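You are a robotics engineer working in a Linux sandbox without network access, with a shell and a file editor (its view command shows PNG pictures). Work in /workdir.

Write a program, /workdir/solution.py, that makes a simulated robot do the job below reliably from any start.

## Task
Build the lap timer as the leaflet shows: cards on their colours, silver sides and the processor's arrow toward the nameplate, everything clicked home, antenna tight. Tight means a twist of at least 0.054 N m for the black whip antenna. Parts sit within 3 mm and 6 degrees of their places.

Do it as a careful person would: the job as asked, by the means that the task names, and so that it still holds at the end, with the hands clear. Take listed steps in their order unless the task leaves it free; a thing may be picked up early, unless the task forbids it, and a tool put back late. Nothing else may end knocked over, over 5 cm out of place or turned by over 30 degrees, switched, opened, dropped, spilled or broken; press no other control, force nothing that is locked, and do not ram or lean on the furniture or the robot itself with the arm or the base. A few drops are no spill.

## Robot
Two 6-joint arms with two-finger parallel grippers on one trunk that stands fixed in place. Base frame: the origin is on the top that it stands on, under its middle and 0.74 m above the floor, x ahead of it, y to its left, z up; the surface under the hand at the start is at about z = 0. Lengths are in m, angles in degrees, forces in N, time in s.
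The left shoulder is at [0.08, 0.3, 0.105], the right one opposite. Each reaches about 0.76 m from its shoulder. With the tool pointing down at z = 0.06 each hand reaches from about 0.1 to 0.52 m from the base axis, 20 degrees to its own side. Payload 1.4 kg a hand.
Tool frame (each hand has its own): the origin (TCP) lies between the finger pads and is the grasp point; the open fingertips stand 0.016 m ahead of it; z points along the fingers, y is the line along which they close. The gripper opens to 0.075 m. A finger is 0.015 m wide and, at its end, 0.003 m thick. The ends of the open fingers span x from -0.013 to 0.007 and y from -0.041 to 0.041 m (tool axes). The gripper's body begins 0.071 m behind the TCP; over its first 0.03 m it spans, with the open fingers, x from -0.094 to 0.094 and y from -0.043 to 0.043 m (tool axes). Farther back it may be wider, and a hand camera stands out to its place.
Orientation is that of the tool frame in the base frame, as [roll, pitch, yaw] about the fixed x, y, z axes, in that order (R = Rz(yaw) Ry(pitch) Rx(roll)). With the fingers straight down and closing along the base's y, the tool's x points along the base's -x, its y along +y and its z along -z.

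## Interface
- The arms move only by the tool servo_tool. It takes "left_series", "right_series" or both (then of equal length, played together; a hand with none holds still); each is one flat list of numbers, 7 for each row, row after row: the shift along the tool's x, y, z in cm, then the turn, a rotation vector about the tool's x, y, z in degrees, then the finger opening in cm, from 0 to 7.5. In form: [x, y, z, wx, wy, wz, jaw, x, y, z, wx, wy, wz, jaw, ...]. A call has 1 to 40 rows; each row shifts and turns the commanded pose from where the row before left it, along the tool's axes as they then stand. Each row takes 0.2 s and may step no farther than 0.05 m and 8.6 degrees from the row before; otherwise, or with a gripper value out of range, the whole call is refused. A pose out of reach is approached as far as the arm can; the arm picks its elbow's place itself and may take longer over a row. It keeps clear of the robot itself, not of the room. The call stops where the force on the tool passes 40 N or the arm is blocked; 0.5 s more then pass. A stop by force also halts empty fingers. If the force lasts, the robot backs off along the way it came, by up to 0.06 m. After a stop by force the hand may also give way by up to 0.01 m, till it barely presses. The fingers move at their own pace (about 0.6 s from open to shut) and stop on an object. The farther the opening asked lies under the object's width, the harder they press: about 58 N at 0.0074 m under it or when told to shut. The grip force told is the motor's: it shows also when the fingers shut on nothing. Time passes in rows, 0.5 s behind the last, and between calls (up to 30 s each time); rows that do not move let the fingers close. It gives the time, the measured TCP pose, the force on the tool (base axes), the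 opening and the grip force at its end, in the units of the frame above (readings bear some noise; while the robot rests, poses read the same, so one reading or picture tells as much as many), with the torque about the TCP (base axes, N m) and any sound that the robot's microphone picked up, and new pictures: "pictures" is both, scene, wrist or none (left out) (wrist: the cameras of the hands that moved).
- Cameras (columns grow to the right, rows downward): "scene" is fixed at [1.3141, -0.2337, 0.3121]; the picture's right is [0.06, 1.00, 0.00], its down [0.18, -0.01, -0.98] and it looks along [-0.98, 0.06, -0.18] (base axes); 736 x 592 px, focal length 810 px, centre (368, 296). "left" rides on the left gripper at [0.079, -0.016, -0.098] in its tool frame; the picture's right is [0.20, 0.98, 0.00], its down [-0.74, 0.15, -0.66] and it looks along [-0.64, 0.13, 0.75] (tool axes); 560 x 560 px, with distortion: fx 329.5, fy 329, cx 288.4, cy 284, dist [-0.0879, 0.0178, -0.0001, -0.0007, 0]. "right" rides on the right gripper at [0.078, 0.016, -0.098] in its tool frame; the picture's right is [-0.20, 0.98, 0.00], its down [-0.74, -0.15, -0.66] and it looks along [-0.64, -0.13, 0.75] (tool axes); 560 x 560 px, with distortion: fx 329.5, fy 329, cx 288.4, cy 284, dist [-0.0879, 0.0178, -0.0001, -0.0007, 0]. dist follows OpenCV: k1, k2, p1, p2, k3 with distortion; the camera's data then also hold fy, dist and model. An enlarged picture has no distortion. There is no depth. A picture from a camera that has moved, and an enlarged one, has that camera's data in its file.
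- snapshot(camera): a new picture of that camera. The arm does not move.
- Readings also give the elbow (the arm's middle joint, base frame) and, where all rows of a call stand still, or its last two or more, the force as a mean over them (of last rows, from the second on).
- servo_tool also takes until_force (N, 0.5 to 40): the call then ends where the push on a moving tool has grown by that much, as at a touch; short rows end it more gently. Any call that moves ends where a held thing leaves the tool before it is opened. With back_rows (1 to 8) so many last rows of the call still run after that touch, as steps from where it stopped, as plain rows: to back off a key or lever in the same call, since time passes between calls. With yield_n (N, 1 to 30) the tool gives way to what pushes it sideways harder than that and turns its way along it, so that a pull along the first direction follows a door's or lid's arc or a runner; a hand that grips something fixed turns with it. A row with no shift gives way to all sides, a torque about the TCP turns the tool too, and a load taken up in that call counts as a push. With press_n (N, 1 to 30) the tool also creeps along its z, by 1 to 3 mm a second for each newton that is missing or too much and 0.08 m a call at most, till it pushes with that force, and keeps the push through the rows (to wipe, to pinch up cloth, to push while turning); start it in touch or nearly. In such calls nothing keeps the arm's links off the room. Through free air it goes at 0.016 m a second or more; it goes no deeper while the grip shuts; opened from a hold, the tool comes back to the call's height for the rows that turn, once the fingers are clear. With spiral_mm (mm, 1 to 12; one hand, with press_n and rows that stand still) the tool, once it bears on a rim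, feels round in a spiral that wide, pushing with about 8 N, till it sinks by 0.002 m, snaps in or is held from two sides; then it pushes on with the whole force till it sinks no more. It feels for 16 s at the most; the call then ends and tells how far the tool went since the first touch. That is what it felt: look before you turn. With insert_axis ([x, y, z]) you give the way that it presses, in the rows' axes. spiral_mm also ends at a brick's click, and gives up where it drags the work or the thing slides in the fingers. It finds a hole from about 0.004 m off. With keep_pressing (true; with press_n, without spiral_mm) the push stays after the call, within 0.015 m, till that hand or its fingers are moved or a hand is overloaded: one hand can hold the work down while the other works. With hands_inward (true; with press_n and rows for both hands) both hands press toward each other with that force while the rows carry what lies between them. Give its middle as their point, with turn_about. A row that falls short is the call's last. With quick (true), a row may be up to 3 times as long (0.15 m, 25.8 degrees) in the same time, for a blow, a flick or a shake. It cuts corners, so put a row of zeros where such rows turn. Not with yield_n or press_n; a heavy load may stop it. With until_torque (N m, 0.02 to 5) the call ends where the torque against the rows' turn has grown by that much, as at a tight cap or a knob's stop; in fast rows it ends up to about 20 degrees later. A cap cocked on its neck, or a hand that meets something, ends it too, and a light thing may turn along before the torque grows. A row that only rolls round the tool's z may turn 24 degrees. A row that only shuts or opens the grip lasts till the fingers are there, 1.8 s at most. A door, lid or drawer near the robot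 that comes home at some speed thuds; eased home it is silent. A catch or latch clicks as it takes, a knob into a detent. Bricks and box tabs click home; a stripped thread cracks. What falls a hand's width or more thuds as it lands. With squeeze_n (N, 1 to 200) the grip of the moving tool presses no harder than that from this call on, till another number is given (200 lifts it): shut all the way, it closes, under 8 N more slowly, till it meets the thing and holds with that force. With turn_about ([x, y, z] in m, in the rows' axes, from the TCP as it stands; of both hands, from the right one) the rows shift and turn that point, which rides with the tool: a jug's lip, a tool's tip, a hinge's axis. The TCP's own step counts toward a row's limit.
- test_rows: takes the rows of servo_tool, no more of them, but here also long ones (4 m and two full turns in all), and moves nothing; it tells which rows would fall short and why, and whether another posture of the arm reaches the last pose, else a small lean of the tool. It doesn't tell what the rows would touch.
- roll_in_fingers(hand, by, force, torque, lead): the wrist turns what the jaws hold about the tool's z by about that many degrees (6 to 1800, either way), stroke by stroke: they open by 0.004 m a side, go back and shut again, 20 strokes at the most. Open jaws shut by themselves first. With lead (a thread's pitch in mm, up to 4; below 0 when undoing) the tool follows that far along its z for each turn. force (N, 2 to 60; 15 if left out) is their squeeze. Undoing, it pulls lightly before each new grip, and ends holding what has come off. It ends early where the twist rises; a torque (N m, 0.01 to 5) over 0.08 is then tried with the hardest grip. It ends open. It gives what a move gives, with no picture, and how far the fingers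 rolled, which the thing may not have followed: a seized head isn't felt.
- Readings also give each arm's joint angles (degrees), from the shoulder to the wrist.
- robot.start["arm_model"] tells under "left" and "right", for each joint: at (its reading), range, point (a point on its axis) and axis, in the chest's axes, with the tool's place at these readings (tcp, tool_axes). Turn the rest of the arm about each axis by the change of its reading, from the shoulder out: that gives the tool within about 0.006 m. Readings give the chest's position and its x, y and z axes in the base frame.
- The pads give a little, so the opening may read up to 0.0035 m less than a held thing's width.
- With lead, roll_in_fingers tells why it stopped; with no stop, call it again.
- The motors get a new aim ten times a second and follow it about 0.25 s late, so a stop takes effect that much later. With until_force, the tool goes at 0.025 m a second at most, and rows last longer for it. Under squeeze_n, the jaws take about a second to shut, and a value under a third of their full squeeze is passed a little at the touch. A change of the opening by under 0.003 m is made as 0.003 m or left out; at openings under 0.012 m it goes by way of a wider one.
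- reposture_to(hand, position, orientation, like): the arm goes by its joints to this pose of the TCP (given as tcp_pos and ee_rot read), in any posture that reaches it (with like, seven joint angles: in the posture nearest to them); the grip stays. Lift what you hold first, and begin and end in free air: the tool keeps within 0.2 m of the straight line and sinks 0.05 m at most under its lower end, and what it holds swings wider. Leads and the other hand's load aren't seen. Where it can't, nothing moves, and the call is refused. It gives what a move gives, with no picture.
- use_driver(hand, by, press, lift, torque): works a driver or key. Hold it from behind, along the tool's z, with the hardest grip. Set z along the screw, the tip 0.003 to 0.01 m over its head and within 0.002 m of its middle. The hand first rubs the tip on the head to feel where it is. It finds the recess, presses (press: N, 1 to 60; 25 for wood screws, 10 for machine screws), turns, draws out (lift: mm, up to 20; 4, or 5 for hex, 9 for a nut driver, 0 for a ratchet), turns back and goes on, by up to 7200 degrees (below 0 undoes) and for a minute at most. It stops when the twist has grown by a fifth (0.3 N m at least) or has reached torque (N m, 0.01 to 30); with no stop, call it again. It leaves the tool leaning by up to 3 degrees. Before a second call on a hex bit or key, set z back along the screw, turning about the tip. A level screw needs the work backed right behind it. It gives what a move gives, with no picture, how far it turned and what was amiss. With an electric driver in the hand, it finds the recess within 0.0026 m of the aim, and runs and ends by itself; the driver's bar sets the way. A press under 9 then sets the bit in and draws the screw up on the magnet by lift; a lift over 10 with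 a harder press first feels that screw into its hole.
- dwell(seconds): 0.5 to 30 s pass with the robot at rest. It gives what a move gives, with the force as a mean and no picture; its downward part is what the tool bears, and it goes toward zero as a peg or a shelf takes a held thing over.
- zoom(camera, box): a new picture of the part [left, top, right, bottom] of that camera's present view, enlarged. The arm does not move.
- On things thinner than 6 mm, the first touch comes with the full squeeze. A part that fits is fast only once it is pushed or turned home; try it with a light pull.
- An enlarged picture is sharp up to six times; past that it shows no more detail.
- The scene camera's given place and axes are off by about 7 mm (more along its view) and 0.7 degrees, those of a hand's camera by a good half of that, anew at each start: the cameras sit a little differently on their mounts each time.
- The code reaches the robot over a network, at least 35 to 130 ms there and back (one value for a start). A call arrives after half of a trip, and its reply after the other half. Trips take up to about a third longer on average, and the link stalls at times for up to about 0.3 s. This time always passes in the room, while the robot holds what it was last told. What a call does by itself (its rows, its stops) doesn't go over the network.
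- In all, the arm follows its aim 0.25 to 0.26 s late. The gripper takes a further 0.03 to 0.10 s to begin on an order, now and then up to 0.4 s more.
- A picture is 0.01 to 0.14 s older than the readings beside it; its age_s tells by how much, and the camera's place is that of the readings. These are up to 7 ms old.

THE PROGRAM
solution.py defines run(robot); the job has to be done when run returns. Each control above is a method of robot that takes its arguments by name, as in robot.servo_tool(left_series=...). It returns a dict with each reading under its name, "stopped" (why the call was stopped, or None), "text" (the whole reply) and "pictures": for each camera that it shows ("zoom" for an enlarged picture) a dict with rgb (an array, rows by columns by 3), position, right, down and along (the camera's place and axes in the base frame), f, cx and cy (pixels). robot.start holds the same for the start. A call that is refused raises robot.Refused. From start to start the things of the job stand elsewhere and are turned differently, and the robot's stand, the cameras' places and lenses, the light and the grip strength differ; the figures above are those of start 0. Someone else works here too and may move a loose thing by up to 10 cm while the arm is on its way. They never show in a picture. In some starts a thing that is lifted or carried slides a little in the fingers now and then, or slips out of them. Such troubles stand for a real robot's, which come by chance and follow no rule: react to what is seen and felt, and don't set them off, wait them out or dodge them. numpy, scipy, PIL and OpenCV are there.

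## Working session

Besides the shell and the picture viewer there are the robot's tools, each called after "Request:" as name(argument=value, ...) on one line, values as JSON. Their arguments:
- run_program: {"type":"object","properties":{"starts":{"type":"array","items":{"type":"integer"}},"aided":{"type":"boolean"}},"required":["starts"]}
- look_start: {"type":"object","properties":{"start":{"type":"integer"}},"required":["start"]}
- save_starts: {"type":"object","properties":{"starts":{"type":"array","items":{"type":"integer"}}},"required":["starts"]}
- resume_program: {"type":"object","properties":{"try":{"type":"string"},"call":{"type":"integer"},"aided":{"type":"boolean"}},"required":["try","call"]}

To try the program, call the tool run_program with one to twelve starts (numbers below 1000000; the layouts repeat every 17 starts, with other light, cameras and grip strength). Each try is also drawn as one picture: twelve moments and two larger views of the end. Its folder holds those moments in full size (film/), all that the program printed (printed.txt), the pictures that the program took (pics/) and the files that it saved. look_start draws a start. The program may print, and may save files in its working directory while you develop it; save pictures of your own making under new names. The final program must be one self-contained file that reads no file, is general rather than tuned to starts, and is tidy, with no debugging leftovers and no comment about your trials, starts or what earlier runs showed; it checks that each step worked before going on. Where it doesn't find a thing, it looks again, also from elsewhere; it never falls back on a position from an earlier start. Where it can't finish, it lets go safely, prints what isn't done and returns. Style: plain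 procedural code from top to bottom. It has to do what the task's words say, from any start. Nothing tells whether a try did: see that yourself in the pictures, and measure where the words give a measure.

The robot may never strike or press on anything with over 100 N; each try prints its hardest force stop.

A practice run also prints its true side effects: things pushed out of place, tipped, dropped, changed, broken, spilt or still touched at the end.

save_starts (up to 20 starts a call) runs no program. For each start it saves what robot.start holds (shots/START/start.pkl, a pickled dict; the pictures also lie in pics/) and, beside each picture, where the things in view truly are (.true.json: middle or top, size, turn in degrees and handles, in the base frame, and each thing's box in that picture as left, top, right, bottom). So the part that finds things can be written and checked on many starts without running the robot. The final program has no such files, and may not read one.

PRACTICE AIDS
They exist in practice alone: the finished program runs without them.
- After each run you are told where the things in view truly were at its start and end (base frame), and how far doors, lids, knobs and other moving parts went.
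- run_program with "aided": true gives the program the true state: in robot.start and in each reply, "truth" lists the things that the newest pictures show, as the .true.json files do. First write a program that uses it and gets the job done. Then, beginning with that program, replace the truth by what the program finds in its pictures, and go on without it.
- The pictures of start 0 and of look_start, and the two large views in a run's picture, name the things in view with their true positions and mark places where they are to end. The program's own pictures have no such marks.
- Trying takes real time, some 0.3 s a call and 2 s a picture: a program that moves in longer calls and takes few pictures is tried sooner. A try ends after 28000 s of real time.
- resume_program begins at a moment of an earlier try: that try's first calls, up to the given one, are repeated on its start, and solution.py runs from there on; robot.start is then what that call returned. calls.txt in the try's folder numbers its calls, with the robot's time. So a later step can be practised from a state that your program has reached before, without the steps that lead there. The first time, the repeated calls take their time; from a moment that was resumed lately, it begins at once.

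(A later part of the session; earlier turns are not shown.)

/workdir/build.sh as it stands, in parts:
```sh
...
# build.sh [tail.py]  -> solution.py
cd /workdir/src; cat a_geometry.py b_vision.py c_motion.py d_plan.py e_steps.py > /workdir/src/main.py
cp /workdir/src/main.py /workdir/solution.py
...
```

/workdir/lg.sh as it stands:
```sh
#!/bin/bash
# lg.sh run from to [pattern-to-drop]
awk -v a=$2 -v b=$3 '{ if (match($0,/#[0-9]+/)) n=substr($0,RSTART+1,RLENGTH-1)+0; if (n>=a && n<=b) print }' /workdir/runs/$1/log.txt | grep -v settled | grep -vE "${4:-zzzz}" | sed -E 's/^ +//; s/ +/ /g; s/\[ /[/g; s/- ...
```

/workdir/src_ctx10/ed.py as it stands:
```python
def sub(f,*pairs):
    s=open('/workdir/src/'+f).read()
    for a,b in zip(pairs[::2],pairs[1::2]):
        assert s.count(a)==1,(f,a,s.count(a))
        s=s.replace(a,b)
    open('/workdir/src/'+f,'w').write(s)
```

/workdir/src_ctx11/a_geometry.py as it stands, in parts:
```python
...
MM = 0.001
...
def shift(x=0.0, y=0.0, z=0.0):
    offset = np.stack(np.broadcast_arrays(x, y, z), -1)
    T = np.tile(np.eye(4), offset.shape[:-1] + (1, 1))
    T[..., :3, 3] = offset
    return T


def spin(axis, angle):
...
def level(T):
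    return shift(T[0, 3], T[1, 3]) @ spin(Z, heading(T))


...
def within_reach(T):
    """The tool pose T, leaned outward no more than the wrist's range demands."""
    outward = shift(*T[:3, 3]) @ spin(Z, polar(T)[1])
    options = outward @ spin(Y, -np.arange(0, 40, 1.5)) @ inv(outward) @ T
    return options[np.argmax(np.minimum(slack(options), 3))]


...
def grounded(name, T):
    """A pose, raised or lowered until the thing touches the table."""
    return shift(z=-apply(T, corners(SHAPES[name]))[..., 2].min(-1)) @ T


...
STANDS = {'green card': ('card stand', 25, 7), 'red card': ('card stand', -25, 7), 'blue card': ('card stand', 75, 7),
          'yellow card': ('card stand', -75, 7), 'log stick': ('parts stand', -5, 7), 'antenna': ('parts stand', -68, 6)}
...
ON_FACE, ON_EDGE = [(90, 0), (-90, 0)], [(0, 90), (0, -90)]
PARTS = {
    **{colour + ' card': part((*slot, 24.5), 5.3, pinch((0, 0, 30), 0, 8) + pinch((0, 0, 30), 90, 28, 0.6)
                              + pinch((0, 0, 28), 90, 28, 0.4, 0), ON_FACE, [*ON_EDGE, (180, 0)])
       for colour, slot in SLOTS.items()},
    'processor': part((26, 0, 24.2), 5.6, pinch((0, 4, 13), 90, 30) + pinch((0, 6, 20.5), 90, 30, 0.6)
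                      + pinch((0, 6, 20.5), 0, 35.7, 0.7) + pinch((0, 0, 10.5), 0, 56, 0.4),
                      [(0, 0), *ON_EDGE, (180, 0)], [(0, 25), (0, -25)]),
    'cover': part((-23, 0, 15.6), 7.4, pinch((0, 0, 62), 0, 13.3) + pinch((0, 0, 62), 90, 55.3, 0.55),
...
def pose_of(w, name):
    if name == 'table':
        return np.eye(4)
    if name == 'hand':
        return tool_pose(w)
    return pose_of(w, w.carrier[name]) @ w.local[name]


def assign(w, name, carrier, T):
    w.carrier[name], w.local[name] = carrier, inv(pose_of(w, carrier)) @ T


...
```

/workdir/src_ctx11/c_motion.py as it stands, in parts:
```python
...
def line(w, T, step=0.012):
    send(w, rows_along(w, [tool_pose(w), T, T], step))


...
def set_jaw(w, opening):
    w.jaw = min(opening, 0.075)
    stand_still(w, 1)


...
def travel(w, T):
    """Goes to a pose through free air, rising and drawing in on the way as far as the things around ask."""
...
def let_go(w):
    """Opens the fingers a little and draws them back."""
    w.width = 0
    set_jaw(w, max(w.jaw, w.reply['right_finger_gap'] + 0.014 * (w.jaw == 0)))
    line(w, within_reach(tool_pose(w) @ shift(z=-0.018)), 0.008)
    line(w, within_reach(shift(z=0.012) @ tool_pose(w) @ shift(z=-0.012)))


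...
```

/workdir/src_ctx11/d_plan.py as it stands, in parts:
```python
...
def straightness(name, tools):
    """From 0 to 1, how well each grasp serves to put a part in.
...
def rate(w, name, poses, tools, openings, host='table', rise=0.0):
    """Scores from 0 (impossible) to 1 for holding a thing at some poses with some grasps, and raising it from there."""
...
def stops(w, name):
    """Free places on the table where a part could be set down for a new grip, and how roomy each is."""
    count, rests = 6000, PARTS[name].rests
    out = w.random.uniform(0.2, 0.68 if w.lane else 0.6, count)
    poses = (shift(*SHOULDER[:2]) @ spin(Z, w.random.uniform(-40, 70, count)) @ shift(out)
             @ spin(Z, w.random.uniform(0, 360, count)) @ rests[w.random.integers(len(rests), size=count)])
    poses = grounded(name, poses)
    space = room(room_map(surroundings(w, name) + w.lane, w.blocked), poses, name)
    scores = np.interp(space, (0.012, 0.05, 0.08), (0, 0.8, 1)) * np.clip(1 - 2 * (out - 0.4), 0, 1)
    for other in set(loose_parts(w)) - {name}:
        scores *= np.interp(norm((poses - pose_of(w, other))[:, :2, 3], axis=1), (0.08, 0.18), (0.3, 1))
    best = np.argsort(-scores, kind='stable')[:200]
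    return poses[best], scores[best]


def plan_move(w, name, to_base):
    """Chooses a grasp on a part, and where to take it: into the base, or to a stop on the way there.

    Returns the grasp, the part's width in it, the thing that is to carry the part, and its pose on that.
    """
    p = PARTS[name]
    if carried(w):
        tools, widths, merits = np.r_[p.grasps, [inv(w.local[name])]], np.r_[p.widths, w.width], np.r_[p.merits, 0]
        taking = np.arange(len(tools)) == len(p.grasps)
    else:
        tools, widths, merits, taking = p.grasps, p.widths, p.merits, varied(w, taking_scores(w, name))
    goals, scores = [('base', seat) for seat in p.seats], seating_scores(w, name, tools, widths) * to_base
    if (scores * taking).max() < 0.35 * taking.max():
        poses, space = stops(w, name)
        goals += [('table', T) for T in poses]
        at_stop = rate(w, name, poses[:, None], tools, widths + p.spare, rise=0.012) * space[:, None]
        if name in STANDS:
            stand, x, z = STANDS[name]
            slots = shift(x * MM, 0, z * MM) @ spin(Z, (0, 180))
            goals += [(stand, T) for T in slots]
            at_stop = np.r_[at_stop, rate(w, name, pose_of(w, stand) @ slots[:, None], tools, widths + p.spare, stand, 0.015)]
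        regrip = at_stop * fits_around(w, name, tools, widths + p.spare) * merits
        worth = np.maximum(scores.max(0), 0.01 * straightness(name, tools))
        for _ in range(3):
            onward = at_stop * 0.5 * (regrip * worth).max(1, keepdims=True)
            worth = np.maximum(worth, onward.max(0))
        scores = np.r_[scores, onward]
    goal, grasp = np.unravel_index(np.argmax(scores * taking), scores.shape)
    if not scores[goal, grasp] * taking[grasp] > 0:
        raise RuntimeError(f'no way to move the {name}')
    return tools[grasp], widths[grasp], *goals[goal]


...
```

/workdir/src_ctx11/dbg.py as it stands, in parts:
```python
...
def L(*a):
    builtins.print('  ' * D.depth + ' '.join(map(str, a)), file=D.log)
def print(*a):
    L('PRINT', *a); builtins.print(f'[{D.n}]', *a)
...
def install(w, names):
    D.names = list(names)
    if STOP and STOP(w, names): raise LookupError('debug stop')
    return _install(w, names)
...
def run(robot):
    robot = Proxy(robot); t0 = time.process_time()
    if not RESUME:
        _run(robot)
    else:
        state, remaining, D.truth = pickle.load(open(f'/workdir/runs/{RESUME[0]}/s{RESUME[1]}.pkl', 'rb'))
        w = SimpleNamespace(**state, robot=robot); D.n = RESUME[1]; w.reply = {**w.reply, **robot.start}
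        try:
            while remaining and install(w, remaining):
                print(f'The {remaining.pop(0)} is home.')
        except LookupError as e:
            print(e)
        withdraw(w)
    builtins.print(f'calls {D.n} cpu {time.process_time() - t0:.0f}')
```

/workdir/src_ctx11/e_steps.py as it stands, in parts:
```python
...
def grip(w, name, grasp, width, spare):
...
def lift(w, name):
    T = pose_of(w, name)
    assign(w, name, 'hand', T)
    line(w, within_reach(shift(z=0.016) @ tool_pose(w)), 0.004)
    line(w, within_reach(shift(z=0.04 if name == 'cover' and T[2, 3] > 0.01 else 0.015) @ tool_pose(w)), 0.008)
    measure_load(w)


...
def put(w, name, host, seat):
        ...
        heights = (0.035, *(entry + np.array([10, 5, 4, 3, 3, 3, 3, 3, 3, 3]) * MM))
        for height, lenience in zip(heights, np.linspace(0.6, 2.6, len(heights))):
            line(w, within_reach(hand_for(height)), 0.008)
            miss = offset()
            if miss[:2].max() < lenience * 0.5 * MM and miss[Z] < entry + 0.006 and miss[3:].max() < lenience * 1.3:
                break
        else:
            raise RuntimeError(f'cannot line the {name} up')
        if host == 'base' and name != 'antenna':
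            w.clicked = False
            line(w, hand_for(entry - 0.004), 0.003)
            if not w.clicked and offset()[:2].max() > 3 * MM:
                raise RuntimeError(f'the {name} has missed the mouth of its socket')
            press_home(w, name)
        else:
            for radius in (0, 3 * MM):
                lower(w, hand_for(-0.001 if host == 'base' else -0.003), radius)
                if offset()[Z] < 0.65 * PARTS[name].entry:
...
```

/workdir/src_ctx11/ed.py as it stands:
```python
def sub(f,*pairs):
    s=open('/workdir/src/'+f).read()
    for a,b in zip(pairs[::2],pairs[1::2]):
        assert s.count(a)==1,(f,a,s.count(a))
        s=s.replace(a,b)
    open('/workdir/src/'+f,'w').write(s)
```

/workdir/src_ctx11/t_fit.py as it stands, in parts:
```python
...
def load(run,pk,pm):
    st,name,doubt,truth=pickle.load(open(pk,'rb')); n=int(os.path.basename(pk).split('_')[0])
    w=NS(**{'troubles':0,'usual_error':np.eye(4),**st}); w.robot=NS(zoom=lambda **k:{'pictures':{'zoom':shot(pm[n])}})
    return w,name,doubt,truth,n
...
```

```bash
cd /workdir/src; PYTHONPATH=. python3 - <<'EOF'
from ed import sub
sub('a_geometry.py', """[(0, 0), *ON_EDGE, (180, 0)], [(0, 25), (0, -25)]),""", """[(0, roll) for roll in (0, 25, -25, 90, -90, 110, -110, 180)]),""")
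sub('d_plan.py', """    best = np.argsort(-scores, kind='stable')[:200]
""", """    best = np.argsort(-scores, kind='stable')[:max(200, 50 * len(rests))]
""",
"""        poses, space = stops(w, name)
        goals += [('table', T) for T in poses]
        at_stop = rate(w, name, poses[:, None], tools, widths + p.spare, rise=0.012) * space[:, None]
        if name in STANDS:
            stand, x, z = STANDS[name]
            slots = shift(x * MM, 0, z * MM) @ spin(Z, (0, 180))
            goals += [(stand, T) for T in slots]
            at_stop = np.r_[at_stop, rate(w, name, pose_of(w, stand) @ slots[:, None], tools, widths + p.spare, stand, 0.015)]
""", """        poses, space = stops(w, name)
        goals += [('table', T) for T in poses]
        at_stop = rate(w, name, poses[:, None], tools, widths + p.spare, rise=0.012) * space[:, None]
        for host, slot, merit in slots(name, to_base):
            goals.append((host, slot))
            at_stop = np.r_[at_stop, [merit * rate(w, name, pose_of(w, host) @ slot, tools, widths + p.spare, host, 0.015)]]
""",
"""def plan_move(w, name, to_base):""", """def slots(name, to_base):
    \"\"\"Where a part could be stood up for a new grip, and how well: on its stand, or loosely in the mouth of its socket.\"\"\"
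    if name not in STANDS:
        return []
    stand, x, z = STANDS[name]
    on_stand = [(stand, shift(x * MM, 0, z * MM) @ spin(Z, turn), 1) for turn in (0, 180)]
    return on_stand + [('base', PARTS[name].seats[0], 0.3)] * (to_base and name != 'antenna')


def plan_move(w, name, to_base):""",
"for _ in range(3):\n            onward", "for _ in range(4):\n            onward")
sub('e_steps.py', "if host == 'base' and name != 'antenna':\n            w.clicked", "if host == 'base' and name != 'antenna' and straightness(name, inv(w.local[name])) > 0:\n            w.clicked")
EOF
cd /workdir; ./build.sh dbg.py; cd src;  (echo 0 1 2 3 4 5 6 7; echo 8 9 10 11 12 13 15 16) | DROP=1 OMP_NUM_THREADS=1 timeout 575 xargs -P2 -L1 sh -c 'python3 t_plan.py q "$@" > /tmp/drop_$1.txt 2>&1' _ ; cat /tmp/drop_0.txt /tmp/drop_8.txt | sed -E 's/(!![^;]*; )\1+/\1xN /g' | grep -v -e 'antenna (' -e '^    ' | sed -E 's/ card//g; s/no way to move the//; s/put (blue|yellow|green|processor|cover|log stick) //g' | cut -c1-230
```

```text
1715 /workdir/solution.py
0 left ['blue', 'cover'] 23s calls 317 rows 1664 pics 111 slack (3.5, 'put processor')
   DROP blue (387,-186,4 h-91 s90 r347) lie1; !!blue:  blue; xN 
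   DROP yellow (244,-184,4 h-121 s90 r217) lie0; lean-90/90 w28 table(508,-133,4 h-141 s90 r478); lean-60/60 w28 base; 
   DROP green (289,-246,4 h-113 s90 r236) lie0; lean-60/60 w28 base; !!green: there is no free way for the hand; lean-60/60 w28 base; !!green: there is no free way for the hand; !!green:  green; lean-60/60 w28 base; !!green: there
   DROP processor (341,-199,1 h142 s25 r299) lie2; 
   DROP cover (531,-253,45 h-15 s90 r473) lie2; !!cover:  cover; xN 
   DROP log stick (444,-239,4 h143 s90 r388) lie0; lean-90/90 w18 table(437,-110,4 h24 s90 r423); lean-60/60 w18 parts stand; 
1 left ['blue', 'cover'] 26s calls 338 rows 1772 pics 117 slack (3.1, 'put yellow')
   DROP blue (320,-267,4 h-28 s90 r262) lie1; !!blue:  blue; xN 
   DROP yellow (264,-275,4 h141 s90 r206) lie1; lean45/45 w28 stand; 
   DROP green (301,-259,4 h134 s90 r245) lie1; !!green: there is no free way for the hand; xN lean45/45 w28 stand; !!green: there is no free way for the hand; lean45/45 w28 stand; !!green: there is no free way for the hand; lean45
   DROP processor (352,-109,20 h60 s180 r349) lie7; lean45/135 w56 table(486,-81,21 h-75 s110 r479); lean75/105 w56 table(454,-84,15 h-60 s90 r449); lean-67/67 w36 table(483,-117,1 h-41 s25 r461); lean-30/30 w36 base; 
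   DROP cover (615,-197,45 h143 s90 r564) lie1; !!cover:  cover; xN 
   DROP log stick (426,-80,4 h33 s90 r427) lie0; lean-90/90 w18 table(269,-309,4 h-0 s90 r209); lean-60/60 w18 base; 
2 left ['blue'] 18s calls 354 rows 1846 pics 125 slack (2.9, 'put antenna')
   DROP blue (292,-263,4 h-80 s90 r235) lie1; !!blue:  blue; xN 
   DROP yellow (233,-44,4 h-87 s90 r309) lie0; lean-75/75 w28 table(267,-294,4 h10 s90 r207); lean-60/60 w28 base; 
   DROP green (303,-303,4 h-2 s90 r243) lie0; lean-60/60 w28 base; 
   DROP processor (227,-65,1 h15 s25 r289) lie1; lean-22/22 w36 base; 
   DROP cover (570,-203,45 h30 s90 r519) lie2; lean-45/45 w55 table(535,-61,0 h-73 s0 r532); lean-22/22 w55 base; 
   DROP log stick (357,-71,4 h110 s90 r376) lie0; lean-90/90 w18 table(544,-152,4 h-4 s90 r506); lean-60/60 w18 parts stand; 
3 left ['yellow', 'green', 'cover'] 64s calls 295 rows 1590 pics 106 slack (3.1, 'put antenna')
   DROP blue (193,42,4 h92 s90 r367) lie0; lean-90/90 w28 table(418,-408,4 h-29 s90 r374); lean-60/60 w28 base; 
   DROP yellow (280,-91,4 h45 s90 r304) lie1; !!yellow:  yellow; xN 
   DROP green (350,-44,4 h55 s90 r387) lie1; !!green:  green; xN 
   DROP processor (357,-86,20 h148 s180 r366) lie7; lean-23/157 w56 table(418,-471,21 h50 s110 r396); lean-82/98 w36 table(407,-477,15 h59 s90 r389); lean-60/60 w36 table(403,-455,1 h-150 s25 r377); lean-15/15 w36 base; 
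   DROP cover (290,-363,45 h159 s90 r239) lie1; !!cover:  cover; xN 
   DROP log stick (384,-10,4 h-108 s90 r435) lie0; lean-60/60 w18 parts stand; lean-23/23 w18 base; 
4 left ['blue', 'yellow', 'green', 'cover'] 20s calls 210 rows 1159 pics 69 slack (3.5, 'put antenna')
   DROP blue (400,-248,4 h136 s90 r344) lie0; !!blue:  blue; xN 
   DROP yellow (292,-249,4 h92 s90 r237) lie1; !!yellow:  yellow; xN 
   DROP green (363,-129,36 h-135 s180 r348) lie4; !!green:  green; xN 
   DROP processor (456,-106,1 h145 s25 r441) lie1; 
   DROP cover (538,-200,45 h-41 s90 r488) lie1; !!cover:  cover; xN 
   DROP log stick (302,-122,4 h-168 s90 r301) lie0; lean75/105 w18 table(167,-77,4 h65 s90 r248); lean-60/60 w18 parts stand; 
5 left ['yellow', 'cover', 'log stick'] 35s calls 291 rows 1481 pics 100 slack (3.0, 'put blue')
   DROP blue (379,-168,4 h74 s90 r346) lie0; lean-90/90 w28 table(456,-103,4 h11 s90 r442); lean45/45 w28 stand; 
   DROP yellow (266,-244,36 h-140 s180 r213) lie4; !!yellow:  yellow; xN 
   DROP green (269,-100,4 h-143 s90 r289) lie0; lean90/90 w28 table(440,-75,4 h-141 s90 r441); lean45/45 w28 stand; 
   DROP processor (226,51,15 h64 s90 r388) lie3; lean-83/97 w36 table(420,-53,15 h141 s90 r436); lean45/45 w36 table(426,-81,1 h122 s25 r426); lean-15/15 w36 base; 
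   DROP cover (615,-130,45 h-171 s90 r580) lie1; !!cover: the cover is out of reach; xN 
   DROP log stick (187,-77,9 h-29 s90 r257) lie2; !!log stick:  log stick; xN 
6 left ['blue', 'green'] 21s calls 250 rows 1343 pics 90 slack (3.2, 'put yellow')
   DROP blue (324,-106,14 h-12 s90 r327) lie2; !!blue:  blue; xN 
   DROP yellow (236,-147,4 h179 s90 r233) lie1; lean-60/60 w28 base; 
   DROP green (259,-209,4 h-144 s90 r219) lie0; !!green:  green; xN 
   DROP processor (371,-49,0 h70 s0 r400) lie0; 
   DROP cover (553,-186,0 h-63 s0 r506) lie0; lean-22/22 w55 base; 
   DROP log stick (363,-57,4 h25 s90 r389) lie1; lean-90/90 w18 table(447,-65,4 h43 s90 r453); lean-60/60 w18 parts stand; 
7 left ['blue', 'green', 'cover'] 35s calls 321 rows 1649 pics 106 slack (1.5, 'put cover')
   DROP blue (290,-273,4 h28 s90 r232) lie1; !!blue:  blue; xN 
   DROP yellow (240,-257,4 h101 s90 r185) lie0; lean-90/90 w28 table(474,-88,4 h21 s90 r465); lean-60/60 w28 base; 
   DROP green (273,-207,4 h52 s90 r232) lie1; !!green:  green; xN 
   DROP processor (154,16,20 h-115 s180 r330) lie7; lean45/135 w56 table(514,-179,21 h104 s110 r470); lean-75/105 w36 table(501,-172,15 h-76 s90 r459); lean-75/75 w36 table(549,-166,1 h123 s25 r507); lean-23/23 w30 base; 
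   DROP cover (224,38,45 h38 s90 r375) lie2; !!cover:  cover; xN 
   DROP log stick (311,-228,4 h52 s90 r261) lie1; lean45/45 w18 parts stand; 
8 left ['yellow', 'green', 'cover', 'log stick'] 37s calls 253 rows 1329 pics 86 slack (4.0, 'put blue')
   DROP blue (357,-68,4 h-40 s90 r376) lie0; lean90/90 w28 table(464,-71,4 h18 s90 r464); lean-60/60 w28 base; 
   DROP yellow (231,-286,36 h-165 s180 r171) lie4; !!yellow:  yellow; xN 
   DROP green (423,-166,4 h24 s90 r387) lie0; !!green:  green; xN 
   DROP processor (264,-103,1 h93 s25 r283) lie2; 
   DROP cover (280,106,45 h118 s90 r462) lie1; !!cover:  cover; xN 
   DROP log stick (272,-149,4 h25 s90 r260) lie1; !!log stick:  log stick; xN 
9 left ['blue', 'green', 'cover'] 32s calls 314 rows 1685 pics 106 slack (3.5, 'put red')
   DROP blue (339,-177,36 h109 s180 r305) lie4; !!blue:  blue; xN 
   DROP yellow (300,-330,4 h-99 s90 r242) lie0; lean83/83 w28 table(451,-76,4 h-120 s90 r451); lean45/45 w28 stand; 
   DROP green (275,-261,14 h-42 s90 r218) lie3; !!green:  green; xN 
   DROP processor (336,-51,15 h72 s90 r371) lie3; lean-90/90 w36 table(458,-47,15 h134 s90 r472); lean45/45 w36 table(388,33,1 h-46 s25 r468); lean-15/15 w36 base; 
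   DROP cover (562,-109,45 h-102 s90 r536) lie2; !!cover:  cover; xN 
   DROP log stick (286,-212,4 h116 s90 r243) lie0; lean-53/127 w18 table(443,-81,4 h-146 s90 r441); lean-60/60 w18 parts stand; 
10 left ['cover'] 27s calls 446 rows 2273 pics 155 slack (3.1, 'put antenna')
   DROP blue (435,-19,4 h-171 s90 r469) lie0; lean-82/98 w28 table(388,44,4 h30 s90 r475); lean45/45 w28 stand; 
   DROP yellow (371,-171,4 h18 s90 r337) lie1; lean75/75 w28 table(368,57,4 h-147 s90 r472); lean45/45 w28 base; 
   DROP green (341,-150,4 h47 s90 r319) lie0; lean90/90 w28 table(343,36,4 h25 s90 r440); lean45/45 w28 stand; 
   DROP processor (254,-83,1 h-136 s25 r291) lie2; lean-15/15 w36 table(307,2,0 h-139 s0 r390); 
   DROP cover (564,-185,45 h143 s90 r517) lie1; !!cover:  cover; xN 
   DROP log stick (261,-63,4 h-62 s90 r311) lie1; lean-90/90 w18 table(155,-74,4 h-79 s90 r245); lean-60/60 w18 parts stand; 
11 left ['green'] 43s calls 355 rows 1913 pics 131 slack (4.4, 'put yellow')
   DROP blue (202,-124,4 h110 s90 r226) lie1; lean52/52 w28 base; !!blue: there is no free way for the hand; lean52/52 w28 base; !!blue: there is no free way for the hand; lean52/52 w28 table(370,-457,4 h-13 s90 r347); lean53/53 w
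   DROP yellow (122,-102,4 h-173 s90 r208) lie1; lean82/98 w28 table(387,-483,4 h154 s90 r375); lean-60/60 w28 base; 
   DROP green (198,-33,14 h173 s90 r301) lie3; !!green:  green; xN 
   DROP processor (212,-129,15 h83 s90 r229) lie4; lean53/53 w36 table(362,-401,1 h74 s25 r318); lean-15/15 w36 base; 
   DROP cover (203,-501,0 h-112 s0 r247) lie0; 
   DROP log stick (298,-35,4 h179 s90 r356) lie0; lean-90/90 w18 table(374,-439,4 h-47 s90 r343); lean-60/60 w18 parts stand; slide 4 (288,-185,0 h-114 s0 r255)->(308,-185,0 h-84 s0 r273) goal (308,-185,0 h-84 s0 r273); lean-22/22
12 left ['blue', 'yellow', 'green'] 29s calls 224 rows 1250 pics 79 slack (3.9, 'put red')
   DROP blue (286,-185,14 h117 s90 r254) lie2; !!blue:  blue; xN 
   DROP yellow (305,-258,4 h41 s90 r248) lie1; !!yellow:  yellow; xN 
   DROP green (231,-65,4 h-60 s90 r291) lie1; !!green:  green; xN 
   DROP processor (402,-46,1 h-3 s25 r426) lie2; 
   DROP cover (523,-122,0 h73 s0 r496) lie0; lean-22/22 w13 base; 
   DROP log stick (178,174,4 h104 s90 r489) lie0; lean-75/105 w18 table(209,-0,4 h79 s90 r335); lean-60/60 w18 parts stand; lean-23/23 w18 base; 
13 left ['cover', 'log stick'] 24s calls 348 rows 1827 pics 121 slack (3.2, 'put antenna')
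   DROP blue (397,-259,4 h50 s90 r339) lie1; lean90/90 w28 table(461,-276,4 h145 s90 r402); lean45/45 w28 stand; 
   DROP yellow (249,-284,4 h67 s90 r190) lie0; lean-90/90 w28 table(473,-279,4 h-5 s90 r414); lean45/45 w28 stand; lean-7/7 w28 base; 
   DROP green (392,-115,4 h-55 s90 r380) lie1; lean-90/90 w28 table(482,-272,4 h168 s90 r422); lean45/45 w28 stand; 
   DROP processor (264,166,0 h53 s0 r509) lie0; lean-15/15 w36 base; 
   DROP cover (550,-33,45 h153 s90 r558) lie1; !!cover:  cover; xN 
   DROP log stick (158,107,4 h-112 s90 r419) lie0; !!log stick:  log stick; xN 
15 left ['blue', 'yellow', 'green', 'cover'] 37s calls 243 rows 1332 pics 83 slack (3.5, 'put red')
   DROP blue (300,-237,4 h142 s90 r248) lie1; !!blue:  blue; xN 
   DROP yellow (319,-219,4 h156 s90 r271) lie1; !!yellow:  yellow; xN 
   DROP green (254,-276,4 h-8 s90 r195) lie1; !!green:  green; xN 
   DROP processor (515,-100,15 h-8 s90 r497) lie3; lean-75/105 w36 table(215,95,15 h168 s90 r424); lean-60/60 w36 table(484,-378,1 h84 s25 r431); lean-15/15 w36 base; 
   DROP cover (558,-200,45 h111 s90 r508) lie2; !!cover:  cover; xN 
   DROP log stick (344,-171,4 h56 s90 r312) lie0; lean67/113 w18 table(224,72,4 h-115 s90 r406); lean-60/60 w18 base; 
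16 left ['blue', 'yellow', 'green', 'log stick', 'antenna'] 37s calls 134 rows 617 pics 41 slack (3.1, 'put processor')
   DROP blue (293,-229,4 h114 s90 r244) lie1; !!blue:  blue; xN 
   DROP yellow (244,-216,14 h-19 s90 r202) lie2; !!yellow:  yellow; xN 
   DROP green (265,-203,36 h-47 s180 r227) lie4; !!green:  green; xN 
   DROP processor (401,-96,15 h159 s90 r398) lie3; lean90/90 w56 table(447,-101,15 h-129 s90 r435); lean52/52 w36 table(484,-102,1 h-65 s25 r468); lean-23/23 w36 base; 
   DROP cover (520,-235,0 h73 s0 r464) lie0; lean-15/15 w13 base; 
   DROP log stick (334,-231,4 h26 s90 r282) lie1; !!log stick:  log stick; xN 
```

```bash
cd /workdir/src; sed -i "s/^STOP, RESUME = .*/STOP, RESUME = None, ('037_start42', 328)/" dbg.py; cd /workdir; ./build.sh dbg.py; sed -n 326,331p runs/037_start42/calls.txt | cut -c1-150
```

```text
1715 /workdir/solution.py
326 393.6 s zoom
327 394.0 s zoom
328 394.2 s zoom
329 398.3 s servo_tool
330 399.3 s servo_tool
331 399.5 s zoom
```

Request:
resume_program(try="037_start42", call=328, aided=true)

```text
start 42: the program ran to its end; ended at 885 s after 333 calls; force stops 0; side effects: none; picture: runs/038_start42/film.png
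truly, at the start (base frame, m): timer base middle [0.494, 0.046, 0.015], turned -5.0 degrees; red receiver card middle [0.256, -0.198, 0.025], turned 27.0 degrees; blue receiver card middle [0.345, -0.152, 0.025], turned 27.0 degrees; green receiver card middle [0.301, -0.175, 0.025], turned 27.0 degrees; yellow receiver card middle [0.212, -0.222, 0.025], turned 27.0 degrees; purple processor board middle [0.442, -0.124, 0.01], turned 20.0 degrees; clear cover middle [0.534, -0.133, 0.035], turned 83.0 degrees; orange log stick middle [0.252, -0.022, 0.03], turned 4.0 degrees; black whip antenna middle [0.19, -0.026, 0.059], turned 94.0 degrees; receiver stand middle [0.278, -0.187, 0.007], turned 27.0 degrees; hex driver middle [0.126, 0.48, 0.009], turned -179.0 degrees; hex driver middle [0.126, 0.52, 0.009], turned 180.0 degrees; leaflet middle [0.576, 0.24, 0.133], turned 1.0 degrees; small parts stand middle [0.257, -0.021, 0.009], turned 4.0 degrees
truly, at the end (base frame, m): timer base middle [0.333, -0.297, 0.015], turned 38.0 degrees; red receiver card middle [0.267, -0.325, 0.042], turned 38.0 degrees; blue receiver card middle [0.303, -0.296, 0.042], turned 38.0 degrees; green receiver card middle [0.29, -0.355, 0.042], turned 38.0 degrees; yellow receiver card middle [0.326, -0.326, 0.042], turned 39.0 degrees; purple processor board middle [0.354, -0.281, 0.034], turned 38.0 degrees; clear cover middle [0.315, -0.311, 0.051], turned 38.0 degrees; orange log stick middle [0.413, -0.267, 0.04], turned 39.0 degrees; black whip antenna middle [0.382, -0.228, 0.072], turned 129.0 degrees; hex driver middle [0.126, 0.48, 0.009], turned -179.0 degrees; hex driver middle [0.126, 0.52, 0.009], turned 180.0 degrees; receiver stand middle [0.278, -0.187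, 0.007], turned 27.0 degrees; leaflet middle [0.576, 0.24, 0.133], turned 1.0 degrees; small parts stand middle [0.257, -0.022, 0.009], turned 5.0 degrees
truly, parts that move: electric screwdriver chuck turns from 0 (shut) to 360 (open) degrees: -0 at the start, -0 to -0 on the way, -0 at the end
[425] The processor is home.
[438] cover: the fingers have lost their hold
[489] The cover is home.
[528] The log stick is home.
[658] The antenna is home.
calls 661 cpu 65
```

```bash
cd /workdir; grep -E "grasp|PRINT|FAIL|find|>search" runs/038_start42/log.txt | cut -c1-200; ./lg.sh 038_start42 428 446 | cut -c1-220; grep -l "lost their hold" runs/0[23]*/printed.txt | xargs grep "lost their hold"
```

```text
>search  @328
  #333 find processor q 0.85 0.77 0.35 0.46 FOUND (259,158,20 h62 s180) | err [13.8 -6.4  0. ] yaw -1.4 tilt 180.0/180
    grasp [-7.1  0.   3.4] lean 135 z[ 7.1 -0.   7.1] w56 -> table (465,-87,21 h127 s110)
    grasp [-5.5 -0.2  2.6] lean 133 z[7.3 0.1 6.8] w56 -> table (485,-144,21 h106 s110)
    grasp [-9.2  6.  24.3] lean 68 z[ 9.2  0.  -3.8] w36 -> table (471,-171,1 h-64 s25)
    grasp [-8.6  6.  23.9] lean 67 z[ 9.2  0.  -3.9] w36 -> table (474,-139,1 h-58 s25)
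    grasp [-2.6  6.  30.2] lean 15 z[ 2.6  0.  -9.7] w36 -> base (26,0,24 h0 s0)
    grasp [-3.   5.9 30.4] lean 14 z[ 2.4  0.1 -9.7] w36 -> base (26,0,24 h0 s0)
PRINT The processor is home.
    grasp [-5.   0.  70.7] lean 30 z[ 5.   0.  -8.7] w13 -> base (-23,0,16 h0 s0)
PRINT cover: the fingers have lost their hold
>search  @441
  #446 find cover q 0.65 0.47 0.86 0.31 FOUND (618,-363,0 h-6 s0) | err [  1.8 -10.4   0. ] yaw -1.6 tilt 0.0/0
    grasp [-5.   0.  70.7] lean 30 z[ 5.   0.  -8.7] w13 -> base (-23,0,16 h0 s0)
    grasp [-4.6 -0.  70.8] lean 30 z[ 5.  -0.  -8.6] w13 -> base (-23,0,16 h0 s0)
PRINT The cover is home.
    grasp [-1.3  0.  48.9] lean 8 z[ 1.3  0.  -9.9] w9 -> base (81,-26,18 h0 s0)
    grasp [-2.4  0.2 51. ] lean 6 z[ 1.  -0.  -9.9] w9 -> base (81,-26,18 h0 s0)
PRINT The log stick is home.
    grasp [-0.  0. 66.] lean 0 z[  0.   0. -10.] w10 -> base (81,24,20 h0 s0)
    grasp [-0.2 -0.1 66.9] lean 0 z[  0.1   0.  -10. ] w10 -> base (81,24,20 h0 s0)
PRINT The antenna is home.
#428 t537 2r [-1.3 1.8 -0.4 0 -0.1 -0.2] j29 -> (598,-353,110 h174 s150) g29.0 F[-4.7 0.2 -1.7] Mz-0.02 sl18 
#429 look cover d5 dr1.00 q 0.83 OK [-0.1 3.5 0.4 0.6 0 0.8] | err [-3.1 -10.8 0 ] yaw -1.4 tilt 0.0/0
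#430 t538 3r [1.9 3.7 22.7 -1 0.2 -0.5] j29 -> (606,-352,90 h175 s151) g29.0 F[3.6 -0.1 0.1] Mz-0.05 sl18 
#431 look cover d1 dr0.70 q 0.81 OK [0.2 1.3 -0.2 -0.2 -0.2 0.2] | err [-3.1 -10.8 0 ] yaw -1.3 tilt 0.0/0
>close_in cover 
#432 t540 4r [-0.6 2.7 23.3 -0.2 -0.4 -0.4] j29 -> (616,-352,70 h175 s150) g29.0 F[-10.5 1.1 -2.1] Mz-0.02 sl19 
#433 look cover d1 dr0.52 q 0.78 OK [-0.2 1.1 -0.3 0.2 0 0.2] | err [-3.2 -10.7 0 ] yaw -1.2 tilt 0.0/0
#434 t542 2r [-1.1 2.2 0.7 -0.3 0 -0.2] j29 -> (620,-349,70 h175 s150) g29.0 F[10 -2 2.1] Mz0.04 sl17 
#435 look cover d1 dr0.34 q 0.77 OK [0.4 0.7 0.5 0 0 -0.1] | err [-3.1 -10.5 0 ] yaw -1.3 tilt 0.0/0
#436 t543 1r [0 0 0 0 0 0] j0 -> (620,-349,70 h176 s150) g13.5 F[-2.7 0 -0.1] Mz0.00 sl17 
>lift cover 
#437 t545 5r [-8 -0.3 -13.9 0 0 0 ] j0 -> (616,-348,77 h176 s152) g13.5 F[-2.8 0.6 -1.9] Mz-0.03 sl11 
#438 t546 3r [-7.1 -0.3 -13.2 0 0 0 ] j0 -> (618,-348,98 h176 s150) g0.0 F[-2.1 0.6 0 ] Mz-0.03 sl4 stopped in row 3 (right hand): the held thing left the tool; the commanded pose is now the
PRINT cover: the fingers have lost their hold
>back_off 
>let_go 
#439 t547 1r [0 0 0 0 0 0] j14 -> (618,-349,97 h176 s150) g13.9 F[-1.5 0.4 -0.1] Mz-0.03 sl4 
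#440 t549 4r [0.1 -0.5 -18 0 0 0 ] j14 -> (610,-348,110 h176 s150) g13.9 F[2.4 -1 0.5] Mz0.03 sl5 
#441 t550 3r [-5.8 -0.6 -22.4 0 0 0 ] j14 -> (603,-349,140 h175 s150) g13.9 F[0.9 0.3 -0.6] Mz0.00 sl-6 
>search @441
>travel (419,-331,300 h175 s135) 
#442 t552 6r [34.2 -2.9 -164 0.1 -6 0.1] j0 -> (490,-339,256 h175 s144) g0.0 F[0.5 0.9 -0.8] Mz-0.07 sl19 
#443 t554 4r [24.4 4 -77.3 -0.8 -8.6 0.2] j0 -> (422,-328,299 h175 s136) g0.0 F[-4.5 0.3 -4.7] Mz-0.03 sl24 
#444 t555 2r [-2.2 0.5 -0.7 0.1 -0.3 0 ] j0 -> (422,-327,300 h175 s136) g0.0 F[-0.7 -0.8 -0.3] Mz0.01 sl24 
#446 find cover q 0.65 0.47 0.86 0.31 FOUND (618,-363,0 h-6 s0) | err [1.8 -10.4 0 ] yaw -1.6 tilt 0.0/0
>move_part ('cover', True) @446
>plan_move cover 
grasp [-5 0 70.7] lean 30 z[5 0 -8.7] w13 -> base (-23,0,16 h0 s0)
>grip cover 
>travel (590,-361,110 h174 s150) 
runs/025_start4/printed.txt:[356] cover: the fingers have lost their hold
runs/027_start10/printed.txt:[165] red card: the fingers have lost their hold
runs/029_start35/printed.txt:[348] cover: the fingers have lost their hold
runs/032_start53/printed.txt:[73] red card: the fingers have lost their hold
runs/035_start115/printed.txt:[88] red card: the fingers have lost their hold
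runs/035_start70/printed.txt:[67] red card: the fingers have lost their hold
runs/035_start71/printed.txt:[401] antenna: the fingers have lost their hold
runs/035_start98/printed.txt:[321] cover: the fingers have lost their hold
runs/036_start92/printed.txt:[356] cover: the fingers have lost their hold
runs/037_start42/printed.txt:[320] processor: the fingers have lost their hold
runs/038_start42/printed.txt:[438] cover: the fingers have lost their hold
```

```bash
cd /workdir; for r in 025_start4 027_start10 029_start35 032_start53 035_start115 035_start70 035_start71 035_start98 036_start92; do echo "== $r"; grep -B9 -m1 "lost their hold" runs/$r/log.txt | grep -E "^ *(>|#[0-9]+ t)" | tail -5 | sed -E 's/^ +//' | cut -c1-170; done
```

```text
== 025_start4
>plan_move cover 
>put cover 
>travel (518,-138,96 h166 s112) 
#355 t417 4r [-61.8  -0.4 -28.6   1.7  -4.5  -3.6] j0  -> (716,-139,138 h-127 s112) g55.2 F[-0.5 -0.5 -1.6] Mz0.04 sl11  
#356 t420 20r [  60.6   23.9 -149.8   53.9   -2.7   31.1] j0  -> (641,-116,156 h-165 s114) g0.0 F[1.7 0.7 0.9] Mz0.00 sl54  stopped in row 11 (right hand): the held thing
== 027_start10
#160 t169 2r [ 1.4 -0.4  2.5 -0.1  0.  -0.1] j46  -> (441,44,40 h-80 s151) g46.2 F[7.8 4.4 5.9] Mz0.07 sl24  
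#162 t170 1r [0 0 0 0 0 0] j0  -> (441,46,40 h-79 s151) g29.4 F[-4.1 -2.8  3.7] Mz-0.10 sl24  
#163 t172 4r [-3.2 20.3  2.  -0.1  0.  -0.3] j0  -> (439,45,40 h-79 s149) g29.7 F[ 6.  -0.1  5.8] Mz0.03 sl32  
#164 t173 6r [-6.9 14.3  3.8  5.1  1.8 12.9] j0  -> (429,50,40 h-91 s152) g29.7 F[ 5.  -1.   6.1] Mz0.29 sl39  
#165 t176 7r [-6.2  1.1  4.3  6.2 -0.  15.6] j0  -> (424,65,41 h-109 s151) g0.0 F[ 0.2  0.2 -0.6] Mz0.00 sl43  stopped in row 7 (right hand): the held thing left the tool
== 029_start35
#344 t396 2r [ 1.5 -0.2  3.6  0.2  0.2 -0.6] j29  -> (493,-105,69 h142 s159) g30.4 F[-2.  -1.  -0.3] Mz-0.03 sl14  
#346 t397 1r [0 0 0 0 0 0] j0  -> (493,-105,69 h143 s159) g13.5 F[3.1 1.1 1.3] Mz-0.04 sl14  
>lift cover 
#347 t399 6r [ -5.6  -0.4 -15.    0.    0.    0. ] j0  -> (491,-106,81 h143 s160) g13.5 F[-6.6 -3.7 -3.4] Mz-0.02 sl10  
#348 t400 3r [ -5.2  -0.5 -14.1   0.    0.    0. ] j0  -> (492,-105,101 h143 s159) g0.0 F[ 2.5  1.3 -0.2] Mz0.01 sl6  stopped in row 3 (right hand): the held thing left t
== 032_start53
#69 t70 4r [10.9 16.3 -1.6  0.3 -0.1  0.6] j0  -> (520,-191,42 h-121 s163) g30.5 F[6.  2.5 0.8] Mz-0.15 sl30  
#70 t72 6r [17.3 28.5 -3.7 -1.6  2.1  1.3] j0  -> (500,-193,41 h-121 s163) g30.4 F[5.  0.3 0.2] Mz-0.08 sl34  
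#71 t74 6r [15.4 28.9 -3.5 -2.3  1.5  1.2] j0  -> (473,-194,42 h-122 s164) g30.4 F[7.1 0.4 0.9] Mz-0.08 sl35  
#72 t76 6r [  6.2   1.5   0.7  -5.3   0.1 -14.2] j0  -> (460,-200,41 h-108 s167) g30.2 F[-0.4  0.   0. ] Mz-0.15 sl29  
#73 t78 6r [  2.9 -14.9   1.6  -2.8  -1.8 -15.4] j0  -> (466,-217,40 h-92 s166) g0.0 F[ 0.1 -0.4 -0.5] Mz-0.03 sl24  stopped in row 6 (right hand): the held thing left th
== 035_start115
#84 t85 6r [ 4.1  2.9  0.1  8.1 -0.3 13.4] j0  -> (469,-51,43 h-159 s150) g30.4 F[1.4 0.9 1. ] Mz0.39 sl54  
#85 t87 4r [-15.9  -5.9  12.8  -0.   -0.6   0.3] j0  -> (471,-51,42 h-159 s152) g30.4 F[-6.  -0.4  2.5] Mz0.18 sl50  
#86 t88 6r [-10.    3.4   8.5   7.2  -2.8  13. ] j0  -> (479,-49,43 h-173 s150) g30.4 F[-5.9 -1.4  5.6] Mz0.27 sl49  
#87 t90 6r [ 4.2 11.1  1.   7.4 -1.1 13.6] j0  -> (483,-44,43 h170 s148) g30.1 F[-6.2 -3.6  5.4] Mz0.27 sl42  
#88 t92 6r [14.5 10.4 -4.3  6.4  0.9 12.3] j0  -> (497,-45,45 h151 s143) g0.0 F[ 0.2 -0.6  0. ] Mz0.02 sl35  stopped in row 6 (right hand): the held thing left the tool; 
== 035_start70
#63 t59 4r [11.5 16.  -1.3 -0.2  0.3  0.3] j0  -> (520,-189,41 h-121 s162) g30.5 F[5.9 1.7 3.6] Mz-0.25 sl31  
#64 t61 6r [19.4 29.  -3.8 -1.8  2.4  1.3] j0  -> (500,-191,41 h-121 s163) g30.4 F[6.3 0.9 1.4] Mz-0.11 sl34  
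#65 t62 6r [16.7 29.7 -3.1 -2.4  1.8  1.8] j0  -> (474,-194,42 h-122 s164) g30.5 F[ 7.1 -0.1  0.6] Mz-0.03 sl35  
#66 t64 6r [  7.6   3.5   1.3  -5.4   0.  -13.4] j0  -> (462,-199,41 h-109 s166) g30.2 F[5.3 1.4 1.7] Mz-0.26 sl30  
#67 t66 7r [  5.  -11.1   1.8  -4.1  -1.  -16. ] j0  -> (465,-216,41 h-94 s167) g0.0 F[-0.2  0.1  0. ] Mz0.01 sl24  stopped in row 6 (right hand): the held thing left the
== 035_start71
#395 t458 5r [-15.6  33.8 -70.1   1.5  -3.2  -1.9] j0  -> (289,129,163 h-89 s132) g5.9 F[6.9 6.6 3. ] Mz0.06 sl49  
#396 t464 28r [ 194.4  -55.8 -150.8   43.3   -7.3   83.8] j0  -> (135,-181,171 h169 s137) g5.9 F[1.4 0.9 0.6] Mz0.01 sl2  
#397 t466 4r [13.3  2.8 21.  11.5  0.5 -8.3] j0  -> (142,-180,147 h179 s139) g5.9 F[-2.7  0.2  2.3] Mz-0.08 sl1  
#398 t467 2r [ 2.2  6.1 -2.4 -1.1  0.3 -0.7] j0  -> (137,-175,144 h-179 s139) g5.9 F[-0.1 -2.5 -3.3] Mz-0.06 sl1  
#401 t470 6r [12.  -2.7 30.  -1.2 -1.1 -0.9] j0  -> (147,-175,116 h-178 s139) g5.7 F[1.1 0.7 1.2] Mz0.03 sl12  
== 035_start98
#319 t380 3r [-11.8  -0.6  -9.2   0.    0.    0. ] j0  -> (644,-131,87 h167 s129) g55.4 F[-1.9 -1.7 -2.2] Mz0.00 sl24  
>plan_move cover 
>put cover 
>travel (560,-215,99 h144 s127) 
#321 t382 4r [-48.2  -2.4 -37.6  -2.2  -4.6   3.1] j0  -> (647,-131,156 h160 s123) g0.0 F[-0.5  0.1  0.1] Mz-0.01 sl23  stopped in row 4 (right hand): the held thing left
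== 036_start92
#352 t443 4r [ 0.   2.4 23.1  0.4  0.3 -0.7] j29  -> (255,-254,74 h-88 s169) g29.2 F[ 0.9 -0.6  1.1] Mz0.03 sl25  
#354 t444 1r [0 0 0 0 0 0] j0  -> (255,-253,74 h-88 s169) g13.3 F[ 0.8 -1.2  0.7] Mz0.00 sl25  
>lift cover 
#355 t446 5r [ -2.9  -0.6 -15.7   0.    0.    0. ] j0  -> (253,-254,86 h-88 s169) g13.3 F[ 0.3  0.2 -3.2] Mz0.01 sl22  
#356 t447 3r [ -2.7  -0.5 -14.7   0.    0.    0. ] j0  -> (254,-254,102 h-89 s169) g0.0 F[ 0.3  0.9 -2.2] Mz0.01 sl19  stopped in row 3 (right hand): the held thing left 
```

```bash
cd /workdir/src; PYTHONPATH=. python3 - <<'EOF'
from ed import sub
sub('dbg.py', """        try:
            while remaining and install(w, remaining):
                print(f'The {remaining.pop(0)} is home.')
        except LookupError as e:""", """        try:
            while remaining:
                if LAY:
                    name = remaining[0]; w.troubles = 0
                    if name not in LAY: break
                    if name not in w.fast:
                        grasp, width, _, _ = plan_move(w, name, True); grip(w, name, grasp, width, PARTS[name].spare); lift(w, name)
                        x, y, yaw, tip = LAY[name]
                        T = shift(z=0.004) @ grounded(name, shift(x, y) @ spin(Z, yaw) @ spin(X, tip)) @ inv(w.local[name])
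                        travel(w, within_reach(shift(z=0.03) @ T)); line(w, T); w.width = 0; set_jaw(w, 0.07)
                        assign(w, name, 'table', level(pose_of(w, name))); w.lost.add(name); let_go(w); L('LAID')
                if not install(w, remaining): break
                print(f'The {remaining.pop(0)} is home.')
        except LookupError as e:""")
EOF
python3 - <<'EOF'
import pickle,glob,sys
sys.path.insert(0,'/workdir/src')
for run in ('037_start100','037_start41','037_start112'):
    for f in sorted(glob.glob(f'/workdir/runs/{run}/s*.pkl'),key=lambda f:int(f.split('/s')[-1][:-4])):
        st,names,truth=pickle.load(open(f,'rb'))
        print(run,f.split('/')[-1],names[0],names[0] in st['fast'],end=' | ')
    print(); print({k:(v['centre'][:2],v['yaw']) for k,v in pickle.load(open(sorted(glob.glob(f'/workdir/runs/{run}/s*.pkl'),key=lambda f:int(f.split('/s')[-1][:-4]))[4],'rb'))[2].items() if 'card' not in k})
EOF
```

```text
037_start100 s50.pkl red card False | 037_start100 s78.pkl red card False | 037_start100 s111.pkl red card True | 037_start100 s113.pkl blue card False | 037_start100 s152.pkl blue card True | 037_start100 s154.pkl yellow card False | 037_start100 s193.pkl yellow card True | 037_start100 s195.pkl green card False | 037_start100 s229.pkl green card True | 037_start100 s231.pkl processor False | 037_start100 s256.pkl processor False | 037_start100 s292.pkl processor True | 037_start100 s294.pkl cover False | 037_start100 s303.pkl cover False | 037_start100 s332.pkl cover False | 037_start100 s369.pkl cover True | 037_start100 s371.pkl log stick False | 037_start100 s418.pkl log stick True | 037_start100 s420.pkl antenna False | 037_start100 s457.pkl antenna False | 037_start100 s533.pkl antenna True | 
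{'timer base': ([0.337, -0.278], 45.0), 'purple processor board': ([0.59, 0.015], 3.0), 'clear cover': ([0.739, -0.052], 164.0), 'orange log stick': ([0.266, -0.033], -6.0), 'black whip antenna': ([0.203, -0.027], 84.0), 'receiver stand': ([0.238, -0.16], 8.0), 'leaflet': ([0.554, 0.173], 1.0), 'small parts stand': ([0.271, -0.034], -6.0), 'hex driver': ([0.126, 0.56], 180.0)}
037_start41 s47.pkl red card False | 037_start41 s74.pkl red card False | 037_start41 s113.pkl red card False | 037_start41 s134.pkl red card False | 037_start41 s167.pkl red card True | 037_start41 s169.pkl blue card False | 037_start41 s206.pkl blue card True | 037_start41 s208.pkl yellow card False | 037_start41 s247.pkl yellow card True | 037_start41 s249.pkl green card False | 037_start41 s287.pkl green card True | 037_start41 s289.pkl processor False | 037_start41 s327.pkl processor True | 037_start41 s329.pkl cover False | 037_start41 s371.pkl cover True | 037_start41 s373.pkl log stick False | 037_start41 s417.pkl log stick True | 037_start41 s419.pkl antenna False | 037_start41 s467.pkl antenna False | 037_start41 s543.pkl antenna True | 
{'timer base': ([0.334, -0.321], 17.0), 'purple processor board': ([0.114, 0.076], 76.0), 'clear cover': ([0.468, -0.157], -90.0), 'orange log stick': ([0.295, -0.025], 12.0), 'black whip antenna': ([0.233, -0.039], 102.0), 'leaflet': ([0.507, 0.192], 9.0), 'receiver stand': ([0.295, -0.154], -14.0), 'small parts stand': ([0.3, -0.024], 12.0), 'hex driver': ([0.126, 0.56], 180.0)}
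037_start112 s47.pkl red card False | 037_start112 s55.pkl red card False | 037_start112 s61.pkl red card False | 037_start112 s89.pkl red card False | 037_start112 s130.pkl red card False | 037_start112 s151.pkl red card False | 037_start112 s186.pkl red card True | 037_start112 s188.pkl blue card False | 037_start112 s228.pkl blue card True | 037_start112 s230.pkl yellow card False | 037_start112 s271.pkl yellow card True | 037_start112 s273.pkl green card False | 037_start112 s309.pkl green card True | 037_start112 s311.pkl processor False | 037_start112 s350.pkl processor True | 037_start112 s352.pkl cover False | 037_start112 s377.pkl cover False | 037_start112 s417.pkl cover True | 037_start112 s419.pkl log stick False | 037_start112 s462.pkl log stick True | 037_start112 s464.pkl antenna False | 037_start112 s505.pkl antenna False | 037_start112 s577.pkl antenna True | Traceback (most recent call last):
  File "<stdin>", line 7, in <module>
KeyError: 'yaw'
```

```bash
cd /workdir/src; sed -i "s/^STOP, RESUME = .*/STOP, RESUME = None, ('037_start100', 113)\nLAY = {'blue card': (0.46, -0.12, 10, 15), 'yellow card': (0.46, -0.14, 50, -15), 'green card': (0.45, -0.11, -20, -15)}/" dbg.py; cd /workdir; ./build.sh dbg.py
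```

```text
1726 /workdir/solution.py
```

Request:
resume_program(try="037_start100", call=113, aided=true)

```text
start 100: the program ran to its end; ended at 322 s after 180 calls; force stops 0; side effects: none; picture: runs/039_start100/film.png
truly, at the start (base frame, m): timer base middle [0.499, -0.143, 0.015], turned 45.0 degrees; red receiver card middle [0.214, -0.163, 0.025], turned 8.0 degrees; blue receiver card middle [0.313, -0.149, 0.025], turned 8.0 degrees; green receiver card middle [0.264, -0.156, 0.025], turned 8.0 degrees; yellow receiver card middle [0.165, -0.17, 0.025], turned 8.0 degrees; purple processor board middle [0.59, 0.015, 0.01], turned 3.0 degrees; clear cover middle [0.739, -0.052, 0.035], turned 164.0 degrees; orange log stick middle [0.266, -0.033, 0.03], turned -6.0 degrees; black whip antenna middle [0.203, -0.027, 0.059], turned 84.0 degrees; leaflet middle [0.554, 0.173, 0.133], turned 1.0 degrees; receiver stand middle [0.239, -0.16, 0.007], turned 8.0 degrees; small parts stand middle [0.271, -0.034, 0.009], turned -6.0 degrees
truly, at the end (base frame, m): timer base middle [0.337, -0.278, 0.015], turned 45.0 degrees; red receiver card middle [0.274, -0.314, 0.042], turned 46.0 degrees; blue receiver card middle [0.304, -0.284, 0.047], turned 46.0 degrees; green receiver card middle [0.263, -0.156, 0.025], turned 8.0 degrees; yellow receiver card middle [0.164, -0.171, 0.025], turned 8.0 degrees; purple processor board middle [0.59, 0.015, 0.01], turned 3.0 degrees; clear cover middle [0.739, -0.052, 0.035], turned 164.0 degrees; orange log stick middle [0.266, -0.033, 0.03], turned -6.0 degrees; black whip antenna middle [0.203, -0.027, 0.059], turned 84.0 degrees; leaflet middle [0.554, 0.173, 0.133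], turned 1.0 degrees; receiver stand middle [0.238, -0.16, 0.007], turned 8.0 degrees; small parts stand middle [0.271, -0.034, 0.009], turned -6.0 degrees
[147] blue card: no way to move the blue card
[147] blue card: no way to move the blue card
[147] blue card: no way to move the blue card
[147] blue card: no way to move the blue card
[159] blue card: no way to move the blue card
[159] blue card: no way to move the blue card
[159] blue card: no way to move the blue card
[159] blue card: no way to move the blue card
[238] blue card: the blue card has not gone in
[264] blue card: the blue card has not gone in
[282] blue card: the blue card has not gone in
[283] blue card: no way to move the blue card
[284] while withdrawing: no way to move the blue card
[285] while withdrawing: no way to move the blue card
calls 293 cpu 55
```

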